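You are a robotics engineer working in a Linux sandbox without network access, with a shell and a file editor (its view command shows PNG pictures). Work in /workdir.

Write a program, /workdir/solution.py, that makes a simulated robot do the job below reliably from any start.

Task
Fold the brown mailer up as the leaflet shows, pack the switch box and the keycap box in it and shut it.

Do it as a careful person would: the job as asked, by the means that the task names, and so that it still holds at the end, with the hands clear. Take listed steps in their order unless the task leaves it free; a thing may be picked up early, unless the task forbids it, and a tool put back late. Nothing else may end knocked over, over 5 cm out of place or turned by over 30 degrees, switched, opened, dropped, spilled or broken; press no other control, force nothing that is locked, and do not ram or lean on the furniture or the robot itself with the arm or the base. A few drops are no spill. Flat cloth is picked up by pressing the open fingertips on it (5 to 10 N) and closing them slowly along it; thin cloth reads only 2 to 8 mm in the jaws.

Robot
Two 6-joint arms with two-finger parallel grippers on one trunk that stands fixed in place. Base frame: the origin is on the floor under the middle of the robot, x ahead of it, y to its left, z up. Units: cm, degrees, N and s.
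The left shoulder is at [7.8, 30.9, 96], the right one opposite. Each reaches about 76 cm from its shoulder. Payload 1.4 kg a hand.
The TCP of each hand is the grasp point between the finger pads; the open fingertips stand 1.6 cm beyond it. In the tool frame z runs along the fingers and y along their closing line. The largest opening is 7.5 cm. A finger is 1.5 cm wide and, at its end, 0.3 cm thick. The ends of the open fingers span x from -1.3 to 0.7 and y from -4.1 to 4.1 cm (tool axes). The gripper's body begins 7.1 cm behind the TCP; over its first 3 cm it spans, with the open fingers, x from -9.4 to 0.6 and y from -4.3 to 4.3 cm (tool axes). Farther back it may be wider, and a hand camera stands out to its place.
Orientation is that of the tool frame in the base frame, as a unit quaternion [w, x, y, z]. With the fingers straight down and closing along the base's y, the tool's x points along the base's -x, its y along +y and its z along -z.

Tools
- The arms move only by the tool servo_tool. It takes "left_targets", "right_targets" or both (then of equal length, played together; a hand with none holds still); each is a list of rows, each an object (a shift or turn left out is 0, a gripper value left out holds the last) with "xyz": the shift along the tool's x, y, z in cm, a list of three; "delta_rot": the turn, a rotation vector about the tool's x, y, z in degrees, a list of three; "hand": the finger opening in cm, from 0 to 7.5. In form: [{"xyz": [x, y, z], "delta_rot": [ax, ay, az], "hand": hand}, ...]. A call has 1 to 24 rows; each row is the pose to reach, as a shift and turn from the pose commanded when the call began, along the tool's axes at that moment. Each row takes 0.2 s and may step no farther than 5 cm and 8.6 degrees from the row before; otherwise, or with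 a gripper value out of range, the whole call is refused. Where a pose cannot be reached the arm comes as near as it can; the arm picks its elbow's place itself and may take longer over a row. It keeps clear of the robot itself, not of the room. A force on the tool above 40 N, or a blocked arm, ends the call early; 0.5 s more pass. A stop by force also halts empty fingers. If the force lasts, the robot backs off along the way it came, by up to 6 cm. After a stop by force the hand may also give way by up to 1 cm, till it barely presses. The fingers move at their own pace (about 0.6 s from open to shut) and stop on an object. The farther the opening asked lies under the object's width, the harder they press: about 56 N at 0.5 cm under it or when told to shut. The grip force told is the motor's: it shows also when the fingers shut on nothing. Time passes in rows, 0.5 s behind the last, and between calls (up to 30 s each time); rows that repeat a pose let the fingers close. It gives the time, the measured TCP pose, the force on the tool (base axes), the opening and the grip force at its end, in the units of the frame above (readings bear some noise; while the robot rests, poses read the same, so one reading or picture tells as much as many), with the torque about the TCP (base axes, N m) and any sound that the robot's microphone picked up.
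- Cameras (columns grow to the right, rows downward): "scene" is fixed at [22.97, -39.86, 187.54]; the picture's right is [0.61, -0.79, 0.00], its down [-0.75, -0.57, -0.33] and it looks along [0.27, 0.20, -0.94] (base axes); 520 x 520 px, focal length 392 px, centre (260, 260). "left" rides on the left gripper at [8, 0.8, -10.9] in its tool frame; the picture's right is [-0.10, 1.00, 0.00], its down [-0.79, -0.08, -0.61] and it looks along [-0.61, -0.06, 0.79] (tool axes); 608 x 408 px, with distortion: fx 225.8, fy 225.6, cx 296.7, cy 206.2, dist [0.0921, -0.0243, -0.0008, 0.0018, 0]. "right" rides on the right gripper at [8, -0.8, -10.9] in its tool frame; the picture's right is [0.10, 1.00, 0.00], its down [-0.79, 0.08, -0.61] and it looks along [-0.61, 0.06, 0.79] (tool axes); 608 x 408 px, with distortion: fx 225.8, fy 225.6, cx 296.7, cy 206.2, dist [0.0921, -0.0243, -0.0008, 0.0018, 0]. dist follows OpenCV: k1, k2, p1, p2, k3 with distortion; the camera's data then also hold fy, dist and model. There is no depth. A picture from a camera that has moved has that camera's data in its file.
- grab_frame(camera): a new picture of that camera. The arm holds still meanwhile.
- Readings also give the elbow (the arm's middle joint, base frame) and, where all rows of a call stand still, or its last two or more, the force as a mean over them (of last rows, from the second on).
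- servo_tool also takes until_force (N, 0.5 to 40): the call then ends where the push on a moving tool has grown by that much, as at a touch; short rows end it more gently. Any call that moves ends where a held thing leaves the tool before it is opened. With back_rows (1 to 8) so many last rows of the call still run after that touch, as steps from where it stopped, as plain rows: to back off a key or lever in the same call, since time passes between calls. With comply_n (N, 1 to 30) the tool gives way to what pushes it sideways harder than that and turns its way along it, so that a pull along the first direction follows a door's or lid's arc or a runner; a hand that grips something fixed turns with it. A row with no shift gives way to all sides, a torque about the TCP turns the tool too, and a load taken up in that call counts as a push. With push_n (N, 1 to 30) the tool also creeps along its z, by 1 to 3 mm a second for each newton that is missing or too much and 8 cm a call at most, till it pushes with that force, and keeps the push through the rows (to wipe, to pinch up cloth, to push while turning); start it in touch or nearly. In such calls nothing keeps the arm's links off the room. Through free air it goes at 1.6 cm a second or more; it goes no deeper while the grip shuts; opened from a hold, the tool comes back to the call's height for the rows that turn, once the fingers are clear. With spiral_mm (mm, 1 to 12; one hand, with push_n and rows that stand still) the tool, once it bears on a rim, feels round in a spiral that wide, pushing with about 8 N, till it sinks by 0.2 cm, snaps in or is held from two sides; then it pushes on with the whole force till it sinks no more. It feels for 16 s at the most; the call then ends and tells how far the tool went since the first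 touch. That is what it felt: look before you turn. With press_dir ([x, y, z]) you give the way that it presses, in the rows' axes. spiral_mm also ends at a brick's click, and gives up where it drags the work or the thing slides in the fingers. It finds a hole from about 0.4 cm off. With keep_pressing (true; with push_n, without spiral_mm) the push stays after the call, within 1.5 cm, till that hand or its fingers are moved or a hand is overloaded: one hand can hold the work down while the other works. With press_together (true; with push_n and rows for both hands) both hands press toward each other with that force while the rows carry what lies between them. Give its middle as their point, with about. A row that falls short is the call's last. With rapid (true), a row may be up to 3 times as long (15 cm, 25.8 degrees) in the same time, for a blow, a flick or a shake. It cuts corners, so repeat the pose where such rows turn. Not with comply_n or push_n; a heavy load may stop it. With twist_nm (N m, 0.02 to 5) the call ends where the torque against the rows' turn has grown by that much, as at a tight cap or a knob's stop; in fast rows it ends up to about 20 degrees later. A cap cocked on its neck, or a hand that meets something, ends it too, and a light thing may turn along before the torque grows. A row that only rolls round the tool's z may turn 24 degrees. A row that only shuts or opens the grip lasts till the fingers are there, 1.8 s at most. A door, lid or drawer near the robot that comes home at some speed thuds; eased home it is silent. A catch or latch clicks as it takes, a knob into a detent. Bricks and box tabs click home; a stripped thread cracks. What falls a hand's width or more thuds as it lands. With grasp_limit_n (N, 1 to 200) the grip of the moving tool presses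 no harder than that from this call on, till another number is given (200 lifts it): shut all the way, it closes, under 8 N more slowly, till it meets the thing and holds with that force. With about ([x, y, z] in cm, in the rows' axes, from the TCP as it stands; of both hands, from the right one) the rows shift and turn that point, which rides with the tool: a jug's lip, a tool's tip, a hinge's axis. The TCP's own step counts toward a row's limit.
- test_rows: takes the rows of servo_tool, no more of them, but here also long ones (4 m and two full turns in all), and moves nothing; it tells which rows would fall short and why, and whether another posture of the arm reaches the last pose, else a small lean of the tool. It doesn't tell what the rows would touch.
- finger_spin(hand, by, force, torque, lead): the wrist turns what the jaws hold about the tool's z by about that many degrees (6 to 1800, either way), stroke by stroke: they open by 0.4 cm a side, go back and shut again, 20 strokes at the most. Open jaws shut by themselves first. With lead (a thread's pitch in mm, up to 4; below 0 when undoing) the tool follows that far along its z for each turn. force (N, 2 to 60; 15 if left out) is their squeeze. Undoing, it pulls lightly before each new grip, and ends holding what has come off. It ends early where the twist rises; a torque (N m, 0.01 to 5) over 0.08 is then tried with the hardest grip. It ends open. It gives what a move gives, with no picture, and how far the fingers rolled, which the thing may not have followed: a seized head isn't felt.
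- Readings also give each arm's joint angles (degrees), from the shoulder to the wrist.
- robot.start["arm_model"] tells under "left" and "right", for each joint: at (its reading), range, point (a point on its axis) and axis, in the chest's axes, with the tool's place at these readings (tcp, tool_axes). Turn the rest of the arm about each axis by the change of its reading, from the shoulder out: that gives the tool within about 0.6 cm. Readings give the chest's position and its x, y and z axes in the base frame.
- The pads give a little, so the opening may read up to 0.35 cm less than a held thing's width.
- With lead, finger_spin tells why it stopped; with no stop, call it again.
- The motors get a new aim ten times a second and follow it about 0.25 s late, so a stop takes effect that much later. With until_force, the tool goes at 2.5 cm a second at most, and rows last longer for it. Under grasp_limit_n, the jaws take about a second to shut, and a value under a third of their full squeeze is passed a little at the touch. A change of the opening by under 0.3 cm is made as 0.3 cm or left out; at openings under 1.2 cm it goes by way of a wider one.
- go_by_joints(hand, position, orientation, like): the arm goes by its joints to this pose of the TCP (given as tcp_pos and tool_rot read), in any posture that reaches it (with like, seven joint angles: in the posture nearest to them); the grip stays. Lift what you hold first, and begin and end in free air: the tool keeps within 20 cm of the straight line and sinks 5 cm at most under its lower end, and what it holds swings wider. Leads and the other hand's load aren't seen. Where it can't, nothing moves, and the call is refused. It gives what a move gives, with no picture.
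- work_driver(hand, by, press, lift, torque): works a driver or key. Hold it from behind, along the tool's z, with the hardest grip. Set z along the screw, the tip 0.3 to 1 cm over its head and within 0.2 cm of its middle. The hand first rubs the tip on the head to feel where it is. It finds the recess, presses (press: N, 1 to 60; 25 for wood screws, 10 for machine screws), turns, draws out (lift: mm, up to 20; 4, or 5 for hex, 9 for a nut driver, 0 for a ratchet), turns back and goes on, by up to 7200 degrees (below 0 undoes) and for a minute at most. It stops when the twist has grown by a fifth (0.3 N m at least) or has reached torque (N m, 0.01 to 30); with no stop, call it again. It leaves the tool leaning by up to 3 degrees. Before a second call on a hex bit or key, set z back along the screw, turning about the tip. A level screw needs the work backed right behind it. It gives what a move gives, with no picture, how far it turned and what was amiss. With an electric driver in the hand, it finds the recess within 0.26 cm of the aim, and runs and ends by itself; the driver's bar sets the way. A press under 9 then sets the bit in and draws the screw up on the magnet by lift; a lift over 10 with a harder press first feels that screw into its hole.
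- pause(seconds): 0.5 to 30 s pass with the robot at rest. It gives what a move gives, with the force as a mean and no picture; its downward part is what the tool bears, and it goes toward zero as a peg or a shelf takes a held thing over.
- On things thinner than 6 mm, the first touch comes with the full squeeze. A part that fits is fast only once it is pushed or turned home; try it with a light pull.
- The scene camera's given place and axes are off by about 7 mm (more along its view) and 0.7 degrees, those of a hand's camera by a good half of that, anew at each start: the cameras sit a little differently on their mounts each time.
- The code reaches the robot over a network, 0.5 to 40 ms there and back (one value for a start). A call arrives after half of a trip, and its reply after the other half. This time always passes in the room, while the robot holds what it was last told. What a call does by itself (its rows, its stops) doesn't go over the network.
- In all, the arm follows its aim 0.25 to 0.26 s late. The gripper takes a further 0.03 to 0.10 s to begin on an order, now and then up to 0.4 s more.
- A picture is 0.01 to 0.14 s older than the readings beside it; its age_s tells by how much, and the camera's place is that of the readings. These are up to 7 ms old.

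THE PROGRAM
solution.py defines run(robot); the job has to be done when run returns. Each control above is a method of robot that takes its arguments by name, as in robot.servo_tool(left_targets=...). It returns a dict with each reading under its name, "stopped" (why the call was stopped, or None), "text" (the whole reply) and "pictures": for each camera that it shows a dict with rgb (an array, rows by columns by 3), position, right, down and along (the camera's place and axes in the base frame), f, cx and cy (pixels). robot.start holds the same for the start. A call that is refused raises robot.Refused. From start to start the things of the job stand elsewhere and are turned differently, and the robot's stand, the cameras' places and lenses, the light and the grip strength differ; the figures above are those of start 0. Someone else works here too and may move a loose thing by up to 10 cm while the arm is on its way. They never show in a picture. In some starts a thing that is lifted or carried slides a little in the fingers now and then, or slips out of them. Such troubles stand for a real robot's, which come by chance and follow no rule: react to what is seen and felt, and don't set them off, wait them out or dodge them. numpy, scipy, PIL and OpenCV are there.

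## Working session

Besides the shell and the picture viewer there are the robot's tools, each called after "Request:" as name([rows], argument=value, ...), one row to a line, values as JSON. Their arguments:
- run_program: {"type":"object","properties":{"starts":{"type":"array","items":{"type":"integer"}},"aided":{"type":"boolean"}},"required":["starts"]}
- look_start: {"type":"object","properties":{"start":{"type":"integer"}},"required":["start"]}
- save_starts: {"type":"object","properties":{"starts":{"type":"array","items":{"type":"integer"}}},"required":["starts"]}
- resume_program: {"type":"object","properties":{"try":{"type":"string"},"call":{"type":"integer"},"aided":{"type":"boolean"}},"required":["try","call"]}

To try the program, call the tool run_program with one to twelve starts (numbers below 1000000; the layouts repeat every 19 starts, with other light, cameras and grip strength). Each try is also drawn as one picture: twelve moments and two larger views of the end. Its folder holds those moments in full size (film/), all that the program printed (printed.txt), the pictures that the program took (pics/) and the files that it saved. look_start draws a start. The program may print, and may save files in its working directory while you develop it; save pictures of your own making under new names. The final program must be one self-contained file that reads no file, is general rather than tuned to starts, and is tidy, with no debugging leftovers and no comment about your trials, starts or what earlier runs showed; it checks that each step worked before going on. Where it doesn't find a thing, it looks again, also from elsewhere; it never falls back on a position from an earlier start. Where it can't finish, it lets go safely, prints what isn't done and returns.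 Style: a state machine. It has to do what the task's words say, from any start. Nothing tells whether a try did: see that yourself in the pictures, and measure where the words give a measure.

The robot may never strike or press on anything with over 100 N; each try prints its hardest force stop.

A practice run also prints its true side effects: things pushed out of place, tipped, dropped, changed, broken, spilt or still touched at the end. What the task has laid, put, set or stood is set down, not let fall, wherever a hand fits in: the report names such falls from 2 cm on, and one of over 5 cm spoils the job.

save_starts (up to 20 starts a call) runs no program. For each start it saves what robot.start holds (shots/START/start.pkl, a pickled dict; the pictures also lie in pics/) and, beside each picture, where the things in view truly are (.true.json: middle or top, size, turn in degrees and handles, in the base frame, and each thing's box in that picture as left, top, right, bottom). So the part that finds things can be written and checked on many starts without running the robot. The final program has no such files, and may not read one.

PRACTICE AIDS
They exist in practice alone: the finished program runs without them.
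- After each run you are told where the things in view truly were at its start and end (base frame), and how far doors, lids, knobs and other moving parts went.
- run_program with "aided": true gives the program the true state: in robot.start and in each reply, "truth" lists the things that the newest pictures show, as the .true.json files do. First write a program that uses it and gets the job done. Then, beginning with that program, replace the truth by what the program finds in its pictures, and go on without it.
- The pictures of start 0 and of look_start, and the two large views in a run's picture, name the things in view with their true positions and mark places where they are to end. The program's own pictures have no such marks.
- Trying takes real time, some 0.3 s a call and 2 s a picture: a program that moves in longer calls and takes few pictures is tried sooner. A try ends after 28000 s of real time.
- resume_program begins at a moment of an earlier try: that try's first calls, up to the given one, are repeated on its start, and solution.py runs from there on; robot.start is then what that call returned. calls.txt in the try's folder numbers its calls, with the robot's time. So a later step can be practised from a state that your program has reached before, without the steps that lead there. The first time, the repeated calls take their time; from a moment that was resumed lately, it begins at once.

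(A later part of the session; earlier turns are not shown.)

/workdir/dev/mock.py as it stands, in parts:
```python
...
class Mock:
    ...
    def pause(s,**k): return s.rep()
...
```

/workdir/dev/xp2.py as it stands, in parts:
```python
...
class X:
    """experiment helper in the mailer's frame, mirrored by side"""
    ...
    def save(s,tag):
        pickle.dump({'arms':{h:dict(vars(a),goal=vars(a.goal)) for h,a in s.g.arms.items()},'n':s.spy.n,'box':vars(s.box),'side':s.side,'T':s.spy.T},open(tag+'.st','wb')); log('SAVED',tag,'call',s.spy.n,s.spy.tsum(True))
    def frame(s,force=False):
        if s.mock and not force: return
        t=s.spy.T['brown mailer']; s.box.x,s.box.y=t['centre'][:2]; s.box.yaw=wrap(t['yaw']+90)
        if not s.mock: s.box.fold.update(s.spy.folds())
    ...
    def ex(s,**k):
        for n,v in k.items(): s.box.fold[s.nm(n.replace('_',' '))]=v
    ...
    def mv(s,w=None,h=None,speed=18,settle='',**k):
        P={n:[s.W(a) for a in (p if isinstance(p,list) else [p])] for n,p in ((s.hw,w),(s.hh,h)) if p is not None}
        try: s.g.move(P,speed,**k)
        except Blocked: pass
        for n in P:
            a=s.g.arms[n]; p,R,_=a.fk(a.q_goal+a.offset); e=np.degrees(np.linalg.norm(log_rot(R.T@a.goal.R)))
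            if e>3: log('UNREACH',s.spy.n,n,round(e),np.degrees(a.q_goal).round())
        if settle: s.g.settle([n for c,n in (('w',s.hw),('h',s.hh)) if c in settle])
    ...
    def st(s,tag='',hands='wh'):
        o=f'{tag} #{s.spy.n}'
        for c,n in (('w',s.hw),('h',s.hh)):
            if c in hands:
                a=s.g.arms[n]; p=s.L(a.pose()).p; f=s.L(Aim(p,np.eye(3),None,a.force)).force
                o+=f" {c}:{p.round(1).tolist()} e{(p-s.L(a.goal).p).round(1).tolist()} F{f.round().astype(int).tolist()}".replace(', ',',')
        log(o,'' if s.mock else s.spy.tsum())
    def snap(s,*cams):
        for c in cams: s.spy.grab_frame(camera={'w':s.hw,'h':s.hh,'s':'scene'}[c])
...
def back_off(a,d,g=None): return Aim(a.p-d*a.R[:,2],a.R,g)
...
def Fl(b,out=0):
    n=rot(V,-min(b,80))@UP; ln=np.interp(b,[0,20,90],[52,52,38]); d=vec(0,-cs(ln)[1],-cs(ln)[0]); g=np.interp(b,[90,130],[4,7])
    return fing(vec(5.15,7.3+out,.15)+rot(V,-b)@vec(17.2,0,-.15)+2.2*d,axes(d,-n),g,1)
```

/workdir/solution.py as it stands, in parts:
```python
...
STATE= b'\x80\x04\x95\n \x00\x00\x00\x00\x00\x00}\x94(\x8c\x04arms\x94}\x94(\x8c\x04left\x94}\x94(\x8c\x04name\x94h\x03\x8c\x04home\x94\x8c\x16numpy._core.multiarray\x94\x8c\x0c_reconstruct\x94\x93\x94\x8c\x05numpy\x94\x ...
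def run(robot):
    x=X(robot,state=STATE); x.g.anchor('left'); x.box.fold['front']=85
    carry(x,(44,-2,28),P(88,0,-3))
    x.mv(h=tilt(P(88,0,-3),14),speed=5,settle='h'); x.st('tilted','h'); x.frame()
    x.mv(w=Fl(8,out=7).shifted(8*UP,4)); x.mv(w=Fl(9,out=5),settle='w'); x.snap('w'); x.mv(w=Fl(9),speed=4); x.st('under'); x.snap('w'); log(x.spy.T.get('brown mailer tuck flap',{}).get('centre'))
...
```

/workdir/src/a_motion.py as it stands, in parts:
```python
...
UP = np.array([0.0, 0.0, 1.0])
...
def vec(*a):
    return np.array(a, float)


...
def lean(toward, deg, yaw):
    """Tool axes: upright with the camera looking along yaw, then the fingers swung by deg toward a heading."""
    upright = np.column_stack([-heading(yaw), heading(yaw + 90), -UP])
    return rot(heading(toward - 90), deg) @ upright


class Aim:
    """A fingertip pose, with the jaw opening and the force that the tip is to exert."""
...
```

```bash
cd /workdir && cat src/b_model.py dev/xp2.py dev/f1.py dev/mk
```

```text
# ---------------------------------------------------------------- the mailer

TABLE = 74.0         # height of the table top
BOARD = 0.3          # thickness of the card
MID = BOARD / 2


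def whole(half):
    return half + [(u, -v) for u, v in half[::-1] if v]


def cut_blank():
    """The flat blank's panels as name: (parent, point on the crease, direction away from it, outline).

    u runs from the floor's middle toward the lid and v to the left; a name's last sign tells the side.
    """
    panels = {
        "floor": (None, (0, 0), (1, 0), whole([(-5.15, 8.85), (5.15, 8.85)])),
        "front": ("floor", (-5.15, 0), (-1, 0), whole([(-9.9, 0), (-10.2, 0.7), (-10.9, 1), (-10.9, 8.5), (-5.15, 8.5)])),
        "back": ("floor", (5.15, 0), (1, 0), whole([(5.15, 8.5), (11, 8.5)])),
        "lid": ("back", (11, 0), (1, 0), whole([(11, 7.75), (20.93, 7.75)])),
        "flap": ("lid", (20.93, 0), (1, 0), whole([(20.93, 7.3), (24.5, 7.2), (25.6, 6.7), (26.05, 5.7)])),
    }
    ear = [(5.5, 8.5), (5.5, 13), (5.8, 13.3), (9.2, 13.3), (10.75, 11), (10.75, 8.5)]
    wing = [(11.2, 7.75), (11.9, 9.6), (13.5, 11.3), (15.8, 12.65), (18.3, 12.65), (20.2, 7.75)]
    for s, tag in ((1, "+"), (-1, "-")):
        for name, parent, crease, outline in (
                ("front ear", "front", 8.5, [(-u, v) for u, v in ear]),
                ("back ear", "back", 8.5, ear),
                ("wing", "lid", 7.75, wing),
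                ("outer", "floor", 8.85, [(-5.15, 8.85), (-5.15, 14.62), (5.15, 14.62), (5.15, 8.85)]),
                ("top", "outer" + tag, 14.62, [(-4.8, 14.62), (-4.8, 15.32), (4.8, 15.32), (4.8, 14.62)]),
                ("inner", "top" + tag, 15.32, [(-4.75, 15.32), (-4.75, 20.95), (4.75, 20.95), (4.75, 15.32)])):
            panels[name + tag] = (parent, (0, s * crease), (0, s), [(u, s * v) for u, v in outline])
    return panels


PANELS = cut_blank()
CREASES = [name for name in PANELS if name != "floor"]


class Mailer:
    """Where the mailer's floor lies, and how far each crease is folded."""

    def __init__(self, x, y, yaw):
        self.x, self.y, self.yaw = x, y, yaw
        self.fold = dict.fromkeys(CREASES, 0.0)

    def frames(self, **fold):
        """For each panel the turn and shift that take it from the flat blank to its place, in the floor's axes."""
        frames = {"floor": (np.eye(3), np.zeros(3))}
        for name in CREASES:
            parent, pivot, away, _ = PANELS[name]
            R, t = frames[parent]
            r, pivot = rot((away[1], -away[0], 0), fold.get(name, self.fold[name])), vec(*pivot, MID)
            frames[name] = (R @ r, t + R @ (pivot - r @ pivot))
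        return frames

    def place(self):
        return rot(UP, self.yaw), vec(self.x, self.y, TABLE)

import pickle
LOG=open('log.txt','w')
def log(*a): print(*a,file=LOG,flush=True)
np.set_printoptions(suppress=True,linewidth=200)
TN={'front wall':'front','back wall':'back','lid':'lid','tuck flap':'flap'}
for _s,_t in (('left','+'),('right','-')):
    TN.update({f'{_s} outer wall':'outer'+_t,f'{_s} wall top':'top'+_t,f'{_s} inner wall':'inner'+_t,f'{_s} front ear':'front ear'+_t,f'{_s} back ear':'back ear'+_t,f'{_s} lid wing':'wing'+_t})
AB={'front':'F','back':'B','lid':'L','flap':'T'}
for _t in '+-': AB.update({'outer'+_t:'o'+_t,'top'+_t:'t'+_t,'inner'+_t:'i'+_t,'front ear'+_t:'fe'+_t,'back ear'+_t:'be'+_t,'wing'+_t:'w'+_t})
class Spy:
    def __init__(s,r,n=0):
        s.r=r; s.n=n; s.start=r.start; s.Refused=r.Refused; s.T={}; s.note(r.start); s.shown={}
    def note(s,r):
        for t in r.get('truth') or []: s.T[t['name']]=t
    def folds(s): return {TN[n[13:]]:t['now'] for n,t in s.T.items() if n[13:] in TN}
    def tsum(s,full=False):
        t=s.T.get('brown mailer')
        if not t: return ''
        o=f"M{t['centre'][0]},{t['centre'][1]},{t['centre'][2]-74:.1f} {wrap(t['yaw']+90):.0f}"+(f" t{t['tilt']}" if t['tilt'] else '')
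        for k,v in sorted(s.folds().items()):
            if abs(v-s.shown.get(k,0))>1.6 or full and abs(v)>1.6: o+=f" {AB[k]}={v:.0f}"; s.shown[k]=v
        return o
    def __getattr__(s,k):
        f=getattr(s.r,k)
        def g(**a):
            s.n+=1; r=f(**a); s.note(r)
            odd=[l[:150] for l in r['text'].split('\n') if not l.startswith(('left_','right_','time_s','chest','left joints allow','right joints allow','stops so far','taken')) and l]
            if odd: log('  call',s.n,odd)
            return r
        return g
def mkarm(d):
    a=Arm.__new__(Arm); a.__dict__.update(d); a.goal=Aim(**d['goal'])
    a.__dict__.setdefault('anchored',False)
    return a
MIR=np.diag([1.,-1,1])
class X:
    """experiment helper in the mailer's frame, mirrored by side"""
    def __init__(s,robot,dq=None,state=None):
        global JOB; JOB=s
        s.spy=Spy(robot); s.side=1; s.box=Mailer(0,0,0); s.mock=type(robot).__name__=='Mock'
        if state:
            st=pickle.loads(state); s.g=Rig.__new__(Rig); s.g.robot=s.spy; s.g.arms={h:mkarm(d) for h,d in st['arms'].items()}; s.g.reply=robot.start; s.spy.n=st['n']
            if 'M' in st: s.box=Mailer(*st['M'][1][:2],np.degrees(np.arctan2(st['M'][0][1,0],st['M'][0][0,0])))
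            else: s.box.__dict__.update(st['box']); s.side=st['side']; s.spy.T={**st['T'],**s.spy.T}
        else:
            s.g=Rig(s.spy)
            for h in HANDS: s.g.arms[h].offset=np.radians(dq[h]); s.g.arms[h].resync(); s.g.anchor(h)
            s.frame(True)
    def save(s,tag):
        pickle.dump({'arms':{h:dict(vars(a),goal=vars(a.goal)) for h,a in s.g.arms.items()},'n':s.spy.n,'box':vars(s.box),'side':s.side,'T':s.spy.T},open(tag+'.st','wb')); log('SAVED',tag,'call',s.spy.n,s.spy.tsum(True))
    def frame(s,force=False):
        if s.mock and not force: return
        t=s.spy.T['brown mailer']; s.box.x,s.box.y=t['centre'][:2]; s.box.yaw=wrap(t['yaw']+90)
        if not s.mock: s.box.fold.update(s.spy.folds())
    def nm(s,n): return n if n in CREASES else n+('+' if s.side>0 else '-')
    def fold(s,n): return s.box.fold[s.nm(n)]
    def ex(s,**k):
        for n,v in k.items(): s.box.fold[s.nm(n.replace('_',' '))]=v
    @property
    def hw(s): return HANDS[s.side<0]
    @property
    def hh(s): return HANDS[s.side>0]
    def W(s,a):
        R,t=s.box.place(); m=np.eye(3)
        if s.side<0: R=R@MIR; m=MIR
        return Aim(R@a.p+t,R@a.R@m,a.grip,R@a.force)
    def L(s,a):
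        R,t=s.box.place(); m=np.eye(3)
        if s.side<0: R=R@MIR; m=MIR
        return Aim(R.T@(a.p-t),R.T@a.R@m,a.grip,R.T@a.force)
    def at(s,who): return s.L(s.g.arms[s.hw if who=='w' else s.hh].goal)
    def mv(s,w=None,h=None,speed=18,settle='',**k):
        P={n:[s.W(a) for a in (p if isinstance(p,list) else [p])] for n,p in ((s.hw,w),(s.hh,h)) if p is not None}
        try: s.g.move(P,speed,**k)
        except Blocked: pass
        for n in P:
            a=s.g.arms[n]; p,R,_=a.fk(a.q_goal+a.offset); e=np.degrees(np.linalg.norm(log_rot(R.T@a.goal.R)))
            if e>3: log('UNREACH',s.spy.n,n,round(e),np.degrees(a.q_goal).round())
        if settle: s.g.settle([n for c,n in (('w',s.hw),('h',s.hh)) if c in settle])
    def park(s,who):
        n=s.hw if who=='w' else s.hh; sg=1 if n=='left' else -1
        try: s.g.move({n:Aim((33,sg*36,96),lean(0,10,0),None)})
        except Blocked: pass
    def st(s,tag='',hands='wh'):
        o=f'{tag} #{s.spy.n}'
        for c,n in (('w',s.hw),('h',s.hh)):
            if c in hands:
                a=s.g.arms[n]; p=s.L(a.pose()).p; f=s.L(Aim(p,np.eye(3),None,a.force)).force
                o+=f" {c}:{p.round(1).tolist()} e{(p-s.L(a.goal).p).round(1).tolist()} F{f.round().astype(int).tolist()}".replace(', ',',')
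        log(o,'' if s.mock else s.spy.tsum())
    def snap(s,*cams):
        for c in cams: s.spy.grab_frame(camera={'w':s.hw,'h':s.hh,'s':'scene'}[c])
DQ18={'left':[0.26,-0.05,0.83,-0.55,2.01,1.95],'right':[-0.17,1.52,-1.62,2.05,1.13,3.12]}
def cs(t): return np.cos(np.radians(t)),np.sin(np.radians(t))
U,V=vec(1,0,0),vec(0,1,0)
def axes(z,y):
    z=unit(z); y=unit(y-np.dot(y,z)*z); return np.column_stack([np.cross(y,z),y,z])
def fing(p,R,g,side=0,f=(0,0,0)): return Aim(vec(*p)-side*g/2*R[:,1],R,g,f)
def turned(a,R,c): return Aim(R@(a.p-c)+c,R@a.R,a.grip,a.force)
def P(th,g,v=-4,r=2.2,f=0,pitch=25):
    c,s=cs(th); return Aim((-5.15-r*c,v,.15+r*s),rot(V,th-90)@lean(90,pitch,90),g,(0,0,-f))
def back_off(a,d,g=None): return Aim(a.p-d*a.R[:,2],a.R,g)
def RL(lat,pitch): return rot(U,-lat)@lean(0,pitch,0)
def carry(x,pose,aim,who='h',n=None):
    b=x.box; a=vec(b.x,b.y,b.yaw); d=vec(*pose)-a; n=n or int(1+abs(d[2])/12); W=[]
    for k in range(1,n+1): b.x,b.y,b.yaw=a+d*k/n; W.append(x.W(aim))
    x.mv(**{who:[x.L(w) for w in W]},speed=8,settle=who)
def tilt(a,ph): return turned(a,rot(U,ph),vec(0,-21,0))
def Wg(b,g=4,out=0):
    n=rot(V,-min(b,90))@UP; ln=np.interp(b,[0,20,90],[52,52,40]); d=vec(0,-cs(ln)[1],-cs(ln)[0])
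    return fing(vec(5.15,12.65+out,.15)+rot(V,-b)@vec(11.9,0,-.15)+2*d,axes(d,-n),g,1)
def Fl(b,out=0):
    n=rot(V,-min(b,80))@UP; ln=np.interp(b,[0,20,90],[52,52,38]); d=vec(0,-cs(ln)[1],-cs(ln)[0]); g=np.interp(b,[90,130],[4,7])
    return fing(vec(5.15,7.3+out,.15)+rot(V,-b)@vec(17.2,0,-.15)+2.2*d,axes(d,-n),g,1)
def run(robot):
    x=X(robot,state=STATE); x.g.anchor('left'); x.box.fold['front']=85
    carry(x,(44,-2,28),P(88,0,-3))
    x.mv(h=tilt(P(88,0,-3),14),speed=5,settle='h'); x.st('tilted','h'); x.frame()
    x.mv(w=Fl(8,out=7).shifted(8*UP,4)); x.mv(w=Fl(9,out=5),settle='w'); x.snap('w'); x.mv(w=Fl(9),speed=4); x.st('under'); x.snap('w'); log(x.spy.T.get('brown mailer tuck flap',{}).get('centre'))
    x.mv(h=P(88,0,-3),speed=4,settle='h'); x.st('lowered')
    x.mv(h=[P(88,3,-3)]*3+[P(88,3,-3).shifted(8*UP)]); x.st('let go'); x.frame(); x.g.anchor('right')
    RH=lean(0,28,0); H=vec(0,-1,.45)
    x.mv(h=[Aim(H+10*UP,RH,7),Aim(H+2.5*UP,RH,7)],settle='h'); x.mv(h=[Aim(H,RH),Aim(H,RH,None,(0,0,-12))],speed=2); x.st('holding'); x.save('b')
    for b in (20,30,45,60,75,92,60,45):
        x.ex(back=b-8); x.mv(w=Fl(b),speed=5); x.st(f'b{b}','w')
    H2=vec(0,-16.5,.45); RH2=lean(90,25,90)
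    x.mv(h=[Aim(H+UP,RH),Aim(H+9*UP,RH)]); x.frame(); x.mv(h=[Aim(H2+9*UP,RH2),Aim(H2+2*UP,RH2)],settle='h'); x.mv(h=[Aim(H2,RH2),Aim(H2,RH2,None,(0,0,-12))],speed=2); x.st('holding'); x.save('c')
    for b in (70,90,110,125,140,150):
        x.ex(back=b-8); x.mv(w=Fl(b),speed=5); x.st(f'b{b}','w')
    x.snap('w','s'); x.spy.pause(seconds=12); x.st('held')
    for b in (120,100,80): x.ex(back=max(b,85)); x.mv(w=Fl(b),speed=8)
    x.st('back'); x.mv(w=[Fl(88),back_off(Fl(88),7)]); x.st('off'); x.save('d')
#!/bin/bash
# mk exp [statefile]
cd /workdir; cat src/a_motion.py src/b_model.py dev/xp2.py > solution.py
if [ -n "$2" ]; then python3 -c "print('STATE=',open('$2','rb').read())" >> solution.py; fi
cat dev/$1.py >> solution.py;  python3 dev/mock2.py 18 && sed -E 's/ [wh]:\[.*//' tmp/mock/log.txt | tr -d "'" | tr '\n' '|' | cut -c1-3000; echo
```

```bash
cd /workdir && cat dev/plan.py dev/mock2.py dev/hand.py dev/see; cat tmp/s2.py
```

```text
"""offline search of hand orientations (left hand; mirror for right)"""
import sys,pickle,numpy as np,cv2
sys.path.insert(0,'/workdir/dev')
exec(open('/workdir/src/a_motion.py').read()); exec(open('/workdir/src/b_model.py').read())
from hand import *
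np.set_printoptions(suppress=True,linewidth=200,precision=2)
ST=pickle.load(open('/workdir/shots/18/start.pkl','rb')); A=Arm('left',ST)
_q=np.degrees(A.home); _P=A.points; _h=np.array([A.axes[1][1],-A.axes[1][0],0.])
_W=_P[4]+A.axes[4]*np.dot(_P[5]-_P[4],A.axes[4]); WL=A.R0.T@(_W-A.p0)
_pl=lambda p:np.array([np.dot(p-_P[0],_h),p[2]])
S0,E0,K0,W0=map(_pl,(_P[1],_P[2],_P[3],_W)); L1,L2,L3=[np.linalg.norm(v) for v in (E0-S0,K0-E0,W0-K0)]
_a=lambda v:np.degrees(np.arctan2(v[...,0],v[...,1]))
def aik(p,R):
    """vectorised joint angles (deg) and the least margin to the limits"""
    W=p+R@WL; d=W[...,:2]-_P[0][:2]; r=np.linalg.norm(d,axis=-1); h=np.concatenate([d/r[...,None],0*r[...,None]],-1); n=np.cross(UP,h); z=R[...,2]
    q1=-np.degrees(np.arctan2(d[...,1],d[...,0]))
    zn=(z*n).sum(-1); zp=np.stack([(z*h).sum(-1),z[...,2]],-1); zp/=np.linalg.norm(zp,axis=-1)[...,None]+1e-9
    K=np.stack([r,W[...,2]],-1)-L3*zp; D=np.linalg.norm(K-S0,axis=-1)
    c=(D*D-L1*L1-L2*L2)/(2*L1*L2); e=np.degrees(np.arccos(np.clip(c,-1,1))); a1=_a(K-S0)-np.degrees(np.arctan2(L2*np.sin(np.radians(e)),L1+L2*np.cos(np.radians(e))))
    q2=_q[1]+a1-_a(E0-S0); q4=_q[2]+e-(_a(K0-E0)-_a(E0-S0)); q5=_q[3]+wrap(_a(zp)-a1-e-(_a(W0-K0)-_a(K0-E0)))
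    q6=90+np.degrees(np.arcsin(zn))
    ax=np.cross(n,z); ax/=np.linalg.norm(ax,axis=-1)[...,None]
    q7=np.degrees(np.arctan2((R[...,1]*ax).sum(-1),(R[...,0]*ax).sum(-1)))
    q=np.stack([q1,q2,q4,q5,q6,q7],-1); lim=np.degrees(A.limits).copy(); lim[2]=(22,160)
    m=np.minimum(q-lim[:,0],lim[:,1]-q).min(-1); return q,np.where(c>1,-50,m)
PT={}
for n,(_,_,_,o) in PANELS.items():
    o=np.array(o,'f4'); g=np.stack(np.meshgrid(*[np.linspace(a,b,int((b-a)/.5)+2) for a,b in zip(o.min(0),o.max(0))]),-1).reshape(-1,2)
    g=g[[cv2.pointPolygonTest(o,(float(a),float(b)),True)>-.05 for a,b in g]]; PT[n]=np.c_[g,np.full(len(g),.15)]
U,V=vec(1,0,0),vec(0,1,0)
def cs(t): return np.cos(np.radians(t)),np.sin(np.radians(t))
if __name__=='__main__':
    rs=np.random.RandomState(0); print(WL,L1,L2,L3)
    for k in range(5):
        q=A.home+rs.uniform(-.5,.5,6); p,R,_=A.fk(q); print(np.degrees(q),aik(p,R)[0]-np.degrees(q))
from scipy.ndimage import distance_transform_edt
import functools
LO=vec(-14,-11,-28); RES=.2; SH=(140,110,165)
def _field(P):
    G=np.ones(SH,bool); i=np.round((P-LO)/RES).astype(int); G[tuple(i.T)]=False
    return np.minimum(distance_transform_edt(G)*RES,4).astype('f4')
BP=np.vstack([BODY,cam(1)]); FB=_field(BP)
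def _dense():
    P=[]
    for h in np.arange(0,8.01,.15):
        xl,t=np.interp(h,H,XL),np.interp(h,H,TH)
        P+=[(x,y,-h) for x in np.linspace(xl,.6,int((.6-xl)/.15)+2) for y in np.linspace(0,t,int(t/.15)+2)]
    return np.array(P)
FD=_dense()
@functools.lru_cache(None)
def FF(g): return _field(np.vstack([FD+(0,g/2,0),FD*(1,-1,1)-(0,g/2,0)]))
GRID=np.array([(t,d,y) for d in range(0,71,10) for t in (range(-180,180,15) if d else [0]) for y in range(-180,180,15)],float)
RS=np.array([lean(*g) for g in GRID])
def cloud(fold,skip=()):
    m=Mailer(0,0,0); m.fold.update(fold)
    return np.vstack([PT[n]@r.T+t for n,(r,t) in m.frames().items() if n not in skip])
def look(F,Q):
    i=np.clip(((Q-LO)/RES+.5).astype('i4'),0,np.array(SH)-1); return F[i[...,0],i[...,1],i[...,2]].min(-1)
def clear(p,fold,Rs,g=0,skip=(),extra=None):
    """finger clearance, body clearance, body height over table"""
    X=cloud(fold,skip); X=X[X[:,2]>.3]
    if extra is not None: X=np.vstack([X,extra])
    p=np.broadcast_to(p,(len(Rs),3)); out=[]
    for k in range(0,len(Rs),200):
        r=Rs[k:k+200]; Q=np.matmul((X[None]-p[k:k+200,None]).astype('f4'),r.astype('f4'))
        out.append(np.c_[look(FF(g),Q)-.15,look(FB,Q)-.15,(r[:,2]@BP[::3].T).min(1)+p[k:k+200,2]])
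    return np.vstack(out)
def reach(p,Rs,yaw,xs=(38,44),ys=(-3,3)):
    B=rot(UP,yaw); return np.min([aik(np.broadcast_to(p,(len(Rs),3))@B.T+(x,y,74),B@Rs)[1] for x in xs for y in ys],0)
def search(way,yaws=(-40,-20,0,20,40),top=3,ok=None,fmin=.4,g=0,skip=()):
    keep=np.ones(len(RS),bool) if ok is None else np.array([ok(*q,R) for q,R in zip(GRID,RS)])
    M={y:np.min([reach(p,RS,y) for p,_ in way],0) for y in yaws}
    idx=np.where(keep&(np.max(list(M.values()),0)>3))[0]
    if not len(idx): print('none'); return
    C=np.min([clear(p,f,RS[idx],g,skip) for p,f in way],0)
    for y in yaws:
        s=np.min([C[:,0]/fmin,C[:,1]/1.5,C[:,2]/2.5,M[y][idx]/10],0); s=np.minimum(s,1.3)+.02*np.minimum(C[:,1],3)-.001*GRID[idx,1]
        print(f' yaw{y:4}',*[f"| {s[k]:.1f} {GRID[idx[k]].astype(int).tolist()} f{C[k,0]:.1f} b{C[k,1]:.1f} t{C[k,2]:.0f} j{M[y][idx[k]]:.0f}" for k in np.argsort(-s)[:top]])
def axes(z,y):
    z=unit(z); y=unit(y-np.dot(y,z)*z); return np.column_stack([np.cross(y,z),y,z])
def fing(p,R,g,side=0,f=(0,0,0)): return Aim(vec(*p)-side*g/2*R[:,1],R,g,f)
MIR=np.diag([1.,-1,1])
def rate(tag,way,yaws=(-45,-30,-15,0,15,30,45),mirror=False,skip=(),cl=True):
    """way: list of (Aim, fold); mirror: it is the right hand"""
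    P=np.array([a.p for a,_ in way]); R=np.array([a.R for a,_ in way])
    if mirror: P,R=P@MIR,MIR@R@MIR
    o=[]
    for y in yaws:
        m=reach(P,R,-y if mirror else y); o.append(f'{y}:{m.min():.0f}@{m.argmin()}')
    print(tag,' '.join(o))
    if cl:
        C=np.vstack([clear(a.p,f,a.R[None],round(a.grip or 0,1),skip) for a,f in way]); print('    f',C[:,0].round(1),'b',C[:,1].round(1),'t',C[:,2].round(0))
import sys,pickle,os,numpy as np
sys.path.insert(0,'/workdir/dev')
src=open('/workdir/dev/mock.py').read().split("os.makedirs")[0]; exec(src)
os.makedirs('/workdir/tmp/mock',exist_ok=True); os.chdir('/workdir/tmp/mock')
G={'__name__':'sol'}; exec(compile(open('/workdir/solution.py').read(),'solution.py','exec'),G)
from hand import *
import cv2
PT={}
for n,(_,_,_,o) in G['PANELS'].items():
    o=np.array(o,'f4'); g=np.stack(np.meshgrid(*[np.linspace(a,b,int((b-a)/.5)+2) for a,b in zip(o.min(0),o.max(0))]),-1).reshape(-1,2)
    g=g[[cv2.pointPolygonTest(o,(float(a),float(b)),True)>-.05 for a,b in g]]; PT[n]=np.c_[g,np.full(len(g),.15)]
now={}; worst={}; cmd=G['Arm'].command; send=G['Rig'].send; grip={}
NF=2*len(FING); H=-np.r_[FING[:,2],FING[:,2]]
def low(k,v): worst[k]=min(worst.get(k,99),v)
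def command(a,aim):
    r=cmd(a,aim)
    if aim.grip is not None: grip[a.name]=aim.grip
    p,R,_=a.fk(a.q_goal+a.offset); now[a.name]=P=handpts(a.name,p,R,grip.get(a.name,a.gap))
    if len(now)==2: low('hands',gap(now['left'][::2],now['right'][::2])-.7)
    low(a.name[0]+':table',P[NF:,2].min()-74.7)
    e=np.degrees(np.linalg.norm(G['log_rot'](R.T@aim.R)))
    if e>4: low(a.name[0]+':ik',-e)
    J=G['JOB']; Rb,tb=J.box.place(); Q=(P-tb)@Rb; tf=cKDTree(Q[:NF][H>3.1]); tbody=cKDTree(Q[NF:])
    for n,(r_,t_) in J.box.frames().items():
        X=PT[n]@r_.T+t_
        low(a.name[0]+'B:'+G['AB'].get(n,n),tbody.query(X,distance_upper_bound=3)[0].min()); low(a.name[0]+'f:'+G['AB'].get(n,n),tf.query(X,distance_upper_bound=3)[0].min()+.3)
    return r
def send2(g,rows,o):
    send(g,rows,o)
    w={k:round(float(v),1) for k,v in worst.items() if v<.9}
    if w: G['log']('CLOSE',g.robot.n,w)
    worst.clear()
G['Arm'].command=command; G['Rig'].send=send2
m=Mock(int(sys.argv[1]))
if 'STATE' in G:
    st=pickle.loads(G['STATE']); m.start['truth']=[]
    for h,d in st['arms'].items():
        m.q[h]=m.K[h].ik(*d['sent'],np.degrees(d['q']))[0]; m.g[h]=d['gap']
G['run'](m)
import numpy as np
from scipy.spatial import cKDTree
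def _grid(f,na,nb):
    a,b=np.meshgrid(np.linspace(0,1,na),np.linspace(0,1,nb)); return np.stack(f(a.ravel(),b.ravel()),-1)
H=[0,2.5,4,5.2,6.3,7,8]; XL=[-.5,-2.7,-4,-5,-7,-9.4,-9.4]; TH=[.3,.7,1.1,1.7,2.3,2.5,2.5]
def _finger():
    P=[]
    for h in np.arange(0,8.01,.4):
        xl,t=np.interp(h,H,XL),np.interp(h,H,TH)
        for x in np.linspace(xl,.6,int((.6-xl)/.5)+2):
            for y in np.linspace(0,t,int(t/.8)+2): P.append((x,y,-h))
    return np.array(P)
def _box(lo,hi,s=.7):
    G=np.stack(np.meshgrid(*[np.linspace(a,b,int((b-a)/s)+2) for a,b in zip(lo,hi)]),-1).reshape(-1,3)
    return G[((G==lo)|(G==hi)).any(1)]
def cyl(a,b,r):
    d=(b-a)/np.linalg.norm(b-a); e=np.cross(d,(.3,.5,.81)); e/=np.linalg.norm(e); f=np.cross(d,e)
    t,w=np.meshgrid(np.linspace(0,1,int(np.linalg.norm(b-a)/.9)+2),np.linspace(0,6.283,20)); t,w=t.ravel()[:,None],w.ravel()[:,None]
    return a+t*(b-a)+r*(np.cos(w)*e+np.sin(w)*f)
FING=_finger()
BODY=np.vstack([_box((-9.6,-4.6,-10.5),(.6,4.6,-8)),_box((-9.6,-1.5,-12.5),(-7.3,1.5,-10.5)),cyl(np.array([-4.45,0,-10.5]),np.array([-4.45,0,-24]),2.9)])
def cam(s): return np.vstack([_box((-1.6,-.5+.4*s,-13.5),(7,.5+.4*s,-12.5)),_box((6.4,-1.2+.8*s,-14.2),(9.4,1.2+.8*s,-11.2))])
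def handpts(name,p,R,g):
    L=np.vstack([FING+(0,g/2,0),FING*(1,-1,1)-(0,g/2,0),BODY,cam(1 if name=='left' else -1)])
    return L@R.T+p
def gap(A,B): return cKDTree(A).query(B,distance_upper_bound=12)[0].min()
#!/bin/bash
cd /workdir; R=$(ls -d runs/* | tail -1); cut -c1-220 $R/log.txt | tail -${3:-60}; python3 dev/mont.py ${2:-3} ${4:-1} $(ls $R/pics/*.png | grep -v 000_ | tail -${1:-6})
exec(open('/workdir/dev/plan.py').read().replace("__name__=='__main__'","0"))
Y=(0,15,25,35)
def reach(p,Rs,yaw,xs=(41,45),ys=(-2,2)):
    B=rot(UP,yaw); return np.min([aik(np.broadcast_to(p,(len(Rs),3))@B.T+(x,y,74),B@Rs)[1] for x in xs for y in ys],0)
for l0,l1,rl,g2 in ((52,40,90,7),(52,35,70,7),(50,40,50,7)):
    def Fl(b):
        n=rot(V,-min(b,rl))@UP; ln=np.interp(b,[0,20,90],[l0,l0,l1]); d=vec(0,-cs(ln)[1],-cs(ln)[0]); g=np.interp(b,[90,130],[4,g2])
        return fing(vec(5.15,7.3,.15)+rot(V,-b)@vec(17,0,-.15)+2*d,axes(d,-n),g,1),{'front':85,'back':b}
    W=[Fl(b) for b in (10,30,60,90,110,130,148)]
    rate(f'flap{l0},{l1},{rl}',W,Y,skip=('flap',))
    X=lambda a,f:clear(Aim(a.p-a.grip*a.R[:,1]/2,a.R).p,f,a.R[None],0)[0,0]
    print('    other finger',np.array([X(a,f) for a,f in W]).round(1))
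```

```bash
cd /workdir && ls runs/030_start18 runs/030_start18/film | head -50; cat runs/030_start18/log.txt | cut -c1-200; cat dev/model0.py | head -80
```

```text
runs/030_start18:
b.st
c.st
calls.txt
d.st
film
film.png
log.txt
pics
printed.txt
solution.py

runs/030_start18/film:
00_437s.png
01_437s.png
02_464s.png
03_464s.png
04_464s.png
05_489s.png
06_489s.png
07_503s.png
08_503s.png
09_503s.png
10_522s.png
11_522s.png
tilted #83 h:[-5.1,-4.0,6.8] e[0.1,0.1,0.1] F[4,-1,-1] M44.0,-1.9,4.6 28 t14 F=82 o-=2
under #90 w:[21.7,4.5,2.9] e[-0.0,0.1,0.0] F[-7,5,2] h:[-5.2,-4.1,6.8] e[0.1,0.1,0.1] F[4,-1,-1] M44.0,-1.9,4.6 28 t14
[64.4, 9.6, 76.5]
lowered #95 w:[21.8,4.4,2.9] e[-0.0,0.1,0.0] F[-5,3,2] h:[-5.2,-3.0,2.5] e[0.0,-0.0,0.2] F[-1,-3,4] M44.0,-1.7,0.7 27 t5 F=93
let go #96 w:[21.7,4.4,2.9] e[-0.0,0.1,0.0] F[-5,4,2] h:[-5.1,-2.6,10.5] e[0.1,0.4,0.1] F[0,-1,-2] M44.0,-1.7,0.6 27 t5 F=84
holding #102 w:[21.5,4.6,2.8] e[-0.1,0.0,-0.0] F[-5,3,2] h:[-0.5,-1.2,0.1] e[-0.5,-0.2,-0.4] F[-3,1,16] M44.0,-1.8,0.1 27 B=7 L=5
SAVED b call 102 M44.0,-1.8,0.1 27 B=7 F=84 L=5
b20 #103 w:[20.5,5.1,4.9] e[-0.1,0.7,-1.1] F[9,-3,-4] M44.0,-1.8,0.1 27 B=11 L=8
b30 #104 w:[19.1,5.5,7.3] e[0.2,0.9,-1.2] F[7,-2,-3] M44.0,-1.8,0.1 27 B=18 T=2 L=12
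b45 #105 w:[16.5,6.1,10.6] e[0.7,1.2,-0.9] F[9,-3,-3] M44.0,-1.8,0.1 27 B=32
b60 #106 w:[13.1,6.6,13.3] e[1.1,1.4,-0.6] F[6,-2,-2] M44.0,-1.8,0.1 27 B=48
b75 #107 w:[8.3,6.2,15.1] e[0.5,0.6,-0.2] F[8,-5,0] M44.0,-1.8,0.1 27 B=66
b92 #108 w:[3.3,5.8,15.8] e[0.7,0.1,0.0] F[5,-3,1] M44.0,-1.8,0.1 27 B=84 L=9
b60 #109 w:[12.2,5.5,13.8] e[0.2,0.2,-0.2] F[-8,5,0] M44.0,-1.8,0.1 27 B=58 L=4
b45 #110 w:[15.9,5.0,11.5] e[0.1,0.1,-0.1] F[-9,6,0] M44.0,-1.8,0.1 27 B=46 L=2
holding #116 w:[16.2,5.1,11.6] e[0.2,0.0,-0.0] F[-3,2,0] h:[-0.1,-16.7,-0.0] e[-0.1,-0.2,-0.5] F[3,0,13] M43.9,-1.9,0.2 27 o-=-0
SAVED c call 116 M43.9,-1.9,0.2 27 B=45 F=84 L=2
b70 #117 w:[9.5,5.7,15.0] e[0.3,0.2,0.1] F[3,-1,0] M43.9,-1.9,0.4 27 t2 B=66 L=5
b90 #118 w:[4.3,5.9,15.8] e[1.0,0.1,0.1] F[7,-5,-1] M43.7,-2.0,0.4 27 t2 B=81 L=8 w-=-6
b110 #119 w:[-1.4,6.1,15.2] e[1.9,0.3,0.4] F[6,-3,1] M42.9,-2.3,0.2 30 B=93 L=11 w-=-40
b125 #120 w:[-6.9,5.4,13.3] e[1.0,-0.3,0.4] F[4,-2,2] M42.9,-2.4,0.2 30 L=8 w-=-34
b140 #121 w:[-10.5,5.2,10.4] e[1.0,-0.5,0.6] F[1,-3,2] M42.9,-2.4,0.2 30 w-=-46
b150 #122 w:[-11.0,4.1,9.2] e[2.2,-1.6,1.8] F[4,1,7] M42.9,-2.4,0.1 30 L=10
held #125 w:[-11.0,4.1,9.2] e[2.2,-1.6,1.8] F[4,1,7] h:[-0.2,-16.7,-0.0] e[-0.2,-0.2,-0.5] F[3,0,15] M42.9,-2.4,0.2 30 be-=-5 o-=-2 w-=-49
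back #128 w:[5.2,5.5,17.6] e[-1.1,-0.3,2.1] F[-3,4,5] h:[-0.2,-16.8,-0.0] e[-0.2,-0.3,-0.5] F[0,0,11] M45.6,-1.3,0.1 20 B=102 be-=-1 T=-4 L=1 o-=-0 w-=43
off #129 w:[3.6,9.8,21.5] e[-0.3,-0.3,0.2] F[3,-3,1] h:[-0.2,-16.8,-0.0] e[-0.2,-0.3,-0.5] F[-1,-1,14] M45.6,-1.3,0.2 20 T=2 L=3
SAVED d call 129 M45.6,-1.3,0.2 20 B=102 F=84 L=3 w-=41
import numpy as np, cv2
from scipy.spatial.transform import Rotation as Rot
def project(cam,P,R=None,t=None):
    R=np.column_stack([cam['right'],cam['down'],cam['along']]) if R is None else R
    t=cam['position'] if t is None else t
    c=(P-t)@R; z=np.maximum(c[...,2],1e-3); x=c[...,0]/z; y=c[...,1]/z
    ok=c[...,2]>1
    if 'dist' in cam:
        k1,k2,p1,p2,k3=cam['dist']; r=x*x+y*y; ok&=r<2.6; r=np.minimum(r,2.6); s=1+k1*r+k2*r*r
        x,y=x*s+2*p1*x*y+p2*(r+2*x*x),y*s+p1*(r+2*y*y)+2*p2*x*y
    return np.stack([cam['cx']+cam['f']*x,cam['cy']+cam.get('fy',cam['f'])*y],-1),ok
HALF=[(-9.9,0),(-10.2,.7),(-10.9,1),(-10.9,8.5),(-10.75,8.5),(-10.75,11),(-9.2,13.3),(-5.8,13.3),(-5.5,13),(-5.5,8.7),(-5.15,8.85),(-5.15,14.62),(-4.8,14.62),(-4.75,20.95),(4.75,20.95),(4.8,14.62),(5.15,14.62),(5.15,8.85),(5.5,8.7),(5.5,13),(5.8,13.3),(9.2,13.3),(10.75,11),(10.75,8.5),(11,8),(11.9,9.6),(13.5,11.3),(15.8,12.65),(18.3,12.65),(20.2,7.75),(20.93,7.75),(20.93,7.3),(24.5,7.2),(25.6,6.7),(26.05,5.7),(26.05,0)]
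OUT=np.array(HALF+[(u,-v) for u,v in HALF[-2:0:-1]])
def samples(poly,step=.3):
    P=[];N=[]
    for a,b in zip(poly,np.roll(poly,-1,0)):
        L=np.linalg.norm(b-a); n=int(L/step)
        if L<.8: continue
        d=(b-a)/L
        for s in (np.arange(n)+.5)/n: P.append(a+s*(b-a)); N.append((-d[1],d[0]))
    return np.array(P),np.array(N)
def chroma(rgb):
    f=cv2.GaussianBlur(rgb.astype('f4'),(0,0),.7)
    return (f[...,0]-f[...,2])
def fitflat(cam,M,out=OUT,h=.2):
    R=Rot.from_matrix(np.column_stack([cam['right'],cam['down'],cam['along']])).as_matrix(); t=np.array(cam['position'])
    P,N=samples(out); P3=np.c_[P,np.full(len(P),h)]@M[0].T+M[1]; N3=np.c_[N,np.zeros(len(P))]@M[0].T
    C=chroma(cam['rgb']); G=cam['rgb'].astype('f4').mean(2)
    for rng in [40,30,20,12,8,5,3,3]:
        x,ok=project(cam,P3,R,t); x2,_=project(cam,P3+.05*np.cross(N3,(0,0,1)),R,t); x3,_=project(cam,P3+.05*N3,R,t)
        d=x2-x; n=np.c_[-d[:,1],d[:,0]]; n/=np.linalg.norm(n,axis=1)[:,None]+1e-9; n*=np.sign(((x3-x)*n).sum(1))[:,None]
        s=np.arange(-rng-2,rng+2.1,.5); X=(x[:,None]+s[None,:,None]*n[:,None]).astype('f4')
        pr=cv2.remap(C,X[...,0],X[...,1],cv2.INTER_LINEAR,borderValue=np.nan)
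        gr=np.nan_to_num(pr[:,:-4]-pr[:,4:]); k=(gr*np.exp(-.5*(s[2:-2]/rng)**2)).argmax(1); i=np.arange(len(k))
        k=np.clip(k,1,gr.shape[1]-2); a,b,c=gr[i,k-1],gr[i,k],gr[i,k+1]
        off=s[2:-2][k]+.5*np.clip(.5*(a-c)/(a-2*b+c-1e-6),-1,1); good=ok&(b>15)
        tgt=x+off[:,None]*n
        for it in range(4):
            f=lambda dd:((project(cam,P3,Rot.from_rotvec(dd[3:]).as_matrix()@R,t+dd[:3])[0]-tgt)*n).sum(1)[good]
            r=f(np.zeros(6)); J=np.column_stack([(f(e*1e-4)-r)/1e-4 for e in np.eye(6)])
            w=1/(1+(r/(rng/4))**2)**2
            dd=-np.linalg.solve(J.T@(J*w[:,None])+np.diag([1,1,1,300,300,300])*rng,J.T@(w*r))
            R=Rot.from_rotvec(dd[3:]).as_matrix()@R; t=t+dd[:3]
    return R,t,good.sum(),np.median(np.abs(r))
```

View /workdir/tmp/a.png

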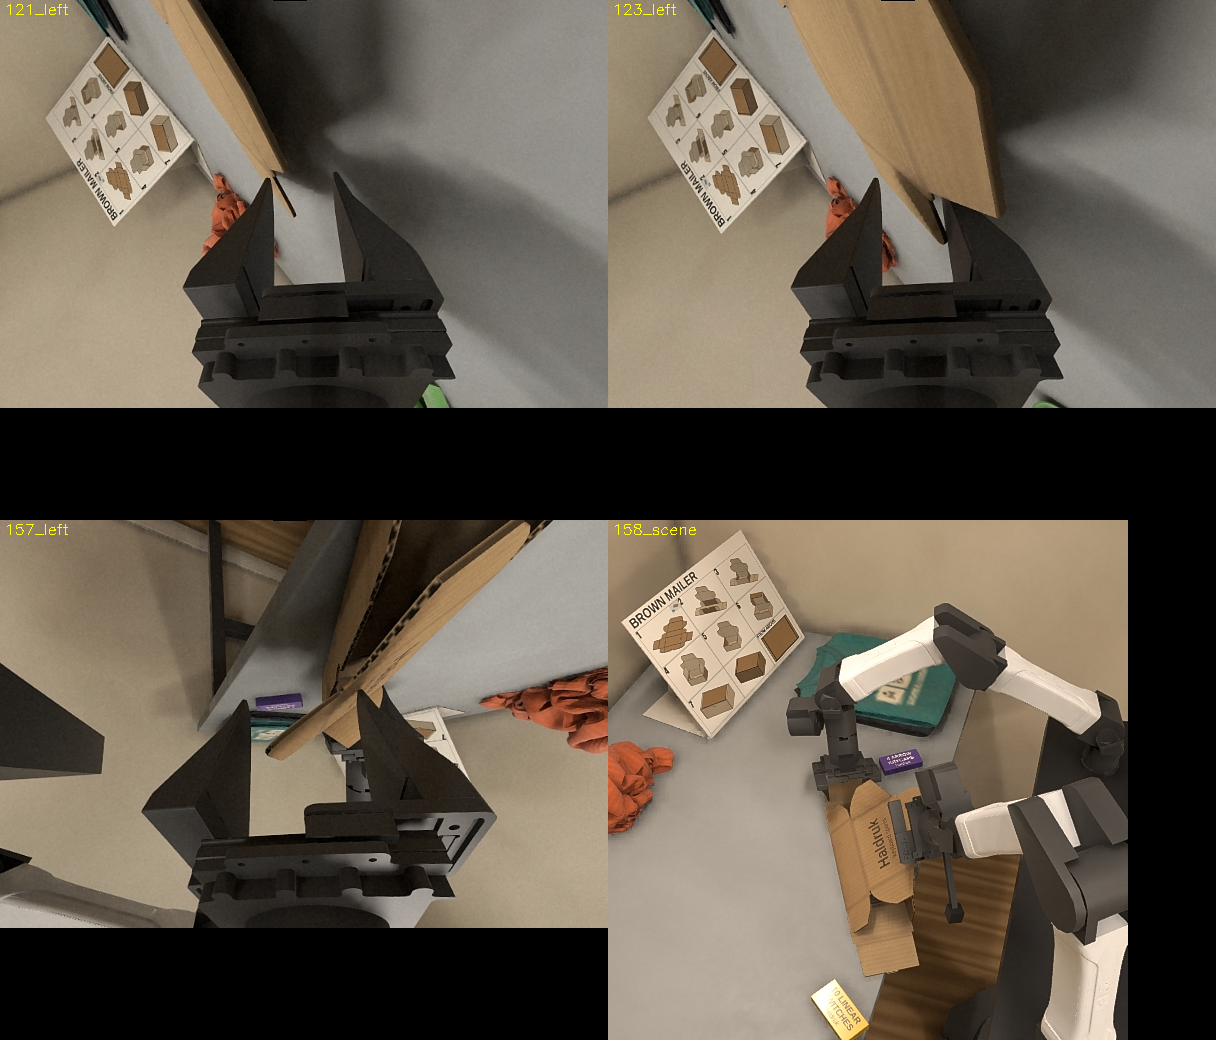

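```bash
cd /workdir && cat > dev/f2.py <<'EOF'
def run(robot):
    x=X(robot,state=STATE); RH=lean(0,28,0); H=vec(0,-1,.45)
    for b in (45,75,95,60,48):
        x.ex(back=b-8); x.mv(w=Fl(b),speed=6)
    x.st('phase1','w')
    H2=vec(0,-19,.45); RH2=lean(90,30,90)
    x.mv(h=[Aim(H+UP,RH),Aim(H+9*UP,RH)]); x.frame(); x.mv(h=[Aim(H2+9*UP,RH2),Aim(H2+2*UP,RH2)],settle='h'); x.mv(h=[Aim(H2,RH2),Aim(H2,RH2,None,(0,0,-12))],speed=2); x.st('holding'); x.save('c')
    for b in (70,90,110,125,140,148):
        x.ex(back=b-8); x.mv(w=Fl(b),speed=5); x.st(f'b{b}','w')
    x.snap('w','s'); x.spy.pause(seconds=12); x.st('held')
    for b in (120,100,85): x.ex(back=max(b,85)); x.mv(w=Fl(b),speed=8)
    x.st('back'); x.mv(w=[back_off(Fl(85),7)]); x.st('off'); x.save('d'); x.snap('w','s')
EOF
dev/mk f2 runs/030_start18/b.st
```

```text
CLOSE 103 {lf:L: 0.5, lf:T: 0.4}|CLOSE 104 {lf:L: 0.9, lf:T: 0.4}|CLOSE 105 {lf:T: 0.4}|phase1 #107|holding #113|SAVED c call 113 M44.0,-1.8,0.1 27 B=7 F=84 L=5|CLOSE 114 {lf:T: 0.3}|b70 #114|CLOSE 115 {lf:T: 0.4}|b90 #115|CLOSE 116 {lf:T: 0.4}|b110 #116|CLOSE 117 {lf:T: 0.4}|b125 #117|CLOSE 118 {lf:T: 0.4}|b140 #118|CLOSE 119 {lf:T: 0.4}|b148 #119|held #122|CLOSE 123 {lf:T: 0.3}|CLOSE 124 {lf:T: 0.4}|CLOSE 125 {lf:T: 0.5}|back #125|off #126|SAVED d call 126 M44.0,-1.8,0.1 27 B=7 F=84 L=5|
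```

Request:
resume_program(try="030_start18", call=102, aided=true)

```text
start 18: the program ran to its end; ended at 518 s after 26 calls; force stops 0; side effects: mailer right inner is still touched; picture: runs/031_start18/film.png
truly, at the start (base frame, cm): brown mailer middle [46.7, -5.1, 74.1], turned -65.0 degrees; switch box middle [43.2, 23.0, 74.8], turned 169.0 degrees; brown mailer inside top [47.1, -4.9, 74.3], turned -65.0 degrees; keycap box middle [44.4, -28.8, 74.8], turned -149.0 degrees; screen spray middle [44.0, 45.6, 79.5], turned -90.0 degrees; air blower middle [43.5, 52.3, 79.8], turned -90.0 degrees; red lens brush middle [43.0, 58.8, 78.8], turned -90.0 degrees; putty pot middle [52.5, 48.3, 76.9], turned -90.0 degrees; folded teal t-shirt middle [56.4, -52.6, 76.9], turned -89.0 degrees; lens fluid bottle middle [53.0, 55.3, 77.4], turned -90.0 degrees; folded black t-shirt middle [58.1, -52.1, 74.9], turned -91.0 degrees; cleaning caddy middle [53.3, 52.8, 75.2], turned -90.0 degrees; brown mailer left inner wall middle [39.2, 11.3, 74.1], turned to -0.0 degrees (shut 90.0, open 0.0); brown mailer left wall top middle [40.5, 8.5, 74.1], turned to -0.0 degrees (shut 90.0, open 0.0); brown mailer right front ear middle [44.1, -18.2, 74.1], turned to -0.0 degrees (shut 90.0, open 0.0)
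truly, at the end (base frame, cm): brown mailer middle [44.0, -1.8, 74.2], turned -63.0 degrees; switch box middle [38.2, 24.9, 74.8], turned 145.0 degrees; brown mailer inside top [44.4, -1.6, 74.3], turned -63.0 degrees; keycap box middle [43.8, -29.1, 74.8], turned -144.0 degrees; brown mailer right inner wall middle [52.2, -18.0, 74.1], turned to 0.1 degrees (shut 90.0, open 0.0); brown mailer right wall top middle [50.8, -15.1, 74.1], turned to -0.1 degrees (shut 90.0, open 0.0); brown mailer right outer wall middle [49.3, -12.3, 74.2], turned to -0.0 degrees (shut 90.0, open 0.0); brown mailer right front ear middle [44.0, -13.8, 76.9], turned to -1.0 degrees (shut 90.0, open 0.0); brown mailer right back ear middle [55.8, -7.8, 75.1], turned to 1.1 degrees (shut 90.0, open 0.0); brown mailer right lid wing middle [62.2, -3.5, 77.6], turned to 1.0 degrees (shut 90.0, open 0.0); brown mailer front wall middle [39.2, -4.3, 77.0], turned to 84.1 degrees (shut 90.0, open 0.0); brown mailer back wall middle [51.1, 1.8, 75.1], turned to 18.5 degrees (shut 90.0, open 0.0); brown mailer left back ear middle [46.1, 11.3, 75.0], turned to 0.4 degrees (shut 90.0, open 0.0); brown mailer left lid wing middle [53.3, 13.9, 77.6], turned to 0.3 degrees (shut 90.0, open 0.0); brown mailer left front ear middle [34.3, 5.3, 76.9], turned to -1.1 degrees (shut 90.0, open 0.0); brown mailer left outer wall middle [38.7, 8.7, 74.2], turned to 0.7 degrees (shut 90.0, open 0.0)
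truly, parts that move: brown mailer left inner wall turns from 90 (shut) to 0 (open) degrees: -0 at the start, -0 to -0 on the way, 0 at the end; brown mailer left wall top turns from 90 (shut) to 0 (open) degrees: -0 at the start, -0 to 0.1 on the way, 0.1 at the end; brown mailer right front ear turns from 90 (shut) to 0 (open) degrees: -0 at the start, -1.1 to -0 on the way, -1 at the end; brown mailer front wall turns from 90 (shut) to 0 (open) degrees: 86.7 at the start, 82.2 to 93 on the way, 84.1 at the end; brown mailer right outer wall turns from 90 (shut) to 0 (open) degrees: 0.7 at the start, -0.1 to 2.7 on the way, -0 at the end; brown mailer right wall top turns from 90 (shut) to 0 (open) degrees: 0 at the start, -0.1 to 1.4 on the way, -0.1 at the end; brown mailer back wall turns from 90 (shut) to 0 (open) degrees: -0 at the start, -0 to 61 on the way, 18.5 at the end; brown mailer left front ear turns from 90 (shut) to 0 (open) degrees: -1.1 at the start, -1.1 to -1.1 on the way, -1.1 at the end
```

```bash
cd /workdir && dev/see 4 2
```

```text
phase1 #107 w:[15.1,5.1,11.9] e[-0.0,0.1,-0.2] F[-6,3,0] M44.0,-1.8,0.1 27 B=18 F=84
holding #113 w:[14.9,5.1,12.0] e[0.1,0.1,-0.1] F[-2,2,0] h:[-0.3,-19.1,-0.0] e[-0.3,-0.1,-0.5] F[-1,1,13] M44.0,-1.8,0.2 27
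SAVED c call 113 M44.0,-1.8,0.2 27 B=18 F=84
b70 #114 w:[9.2,5.5,15.1] e[-0.0,0.0,0.2] F[4,-3,0] M44.0,-1.8,0.2 27
b90 #115 w:[3.3,6.0,15.7] e[-0.0,0.2,-0.0] F[4,-5,0] M44.0,-1.8,0.2 27
b110 #116 w:[-3.3,5.7,15.0] e[0.0,0.0,0.1] F[5,-6,0] M44.0,-1.8,0.2 27
b125 #117 w:[-8.0,5.7,12.9] e[-0.1,0.1,0.1] F[2,-4,0] M44.0,-1.8,0.2 27
b140 #118 w:[-11.4,5.7,9.8] e[-0.0,0.1,-0.0] F[1,0,3] M44.0,-1.8,0.2 27
b148 #119 w:[-12.7,5.7,7.9] e[0.1,0.0,0.0] F[1,1,2] M44.0,-1.8,0.2 27
held #122 w:[-12.7,5.7,7.9] e[0.1,0.0,0.0] F[1,1,2] h:[-0.3,-19.1,-0.0] e[-0.3,-0.1,-0.5] F[0,1,14] M44.0,-1.8,0.2 27
back #125 w:[4.9,5.8,15.6] e[0.1,0.0,-0.1] F[-6,4,-1] h:[-0.3,-19.1,-0.0] e[-0.3,-0.1,-0.5] F[-1,0,12] M44.0,-1.8,0.2 27
off #126 w:[4.7,10.1,21.4] e[-0.1,-0.1,0.3] F[-2,0,-3] h:[-0.3,-19.1,0.0] e[-0.3,-0.1,-0.4] F[0,0,14] M44.0,-1.8,0.2 27
SAVED d call 126 M44.0,-1.8,0.2 27 B=18 F=84
```

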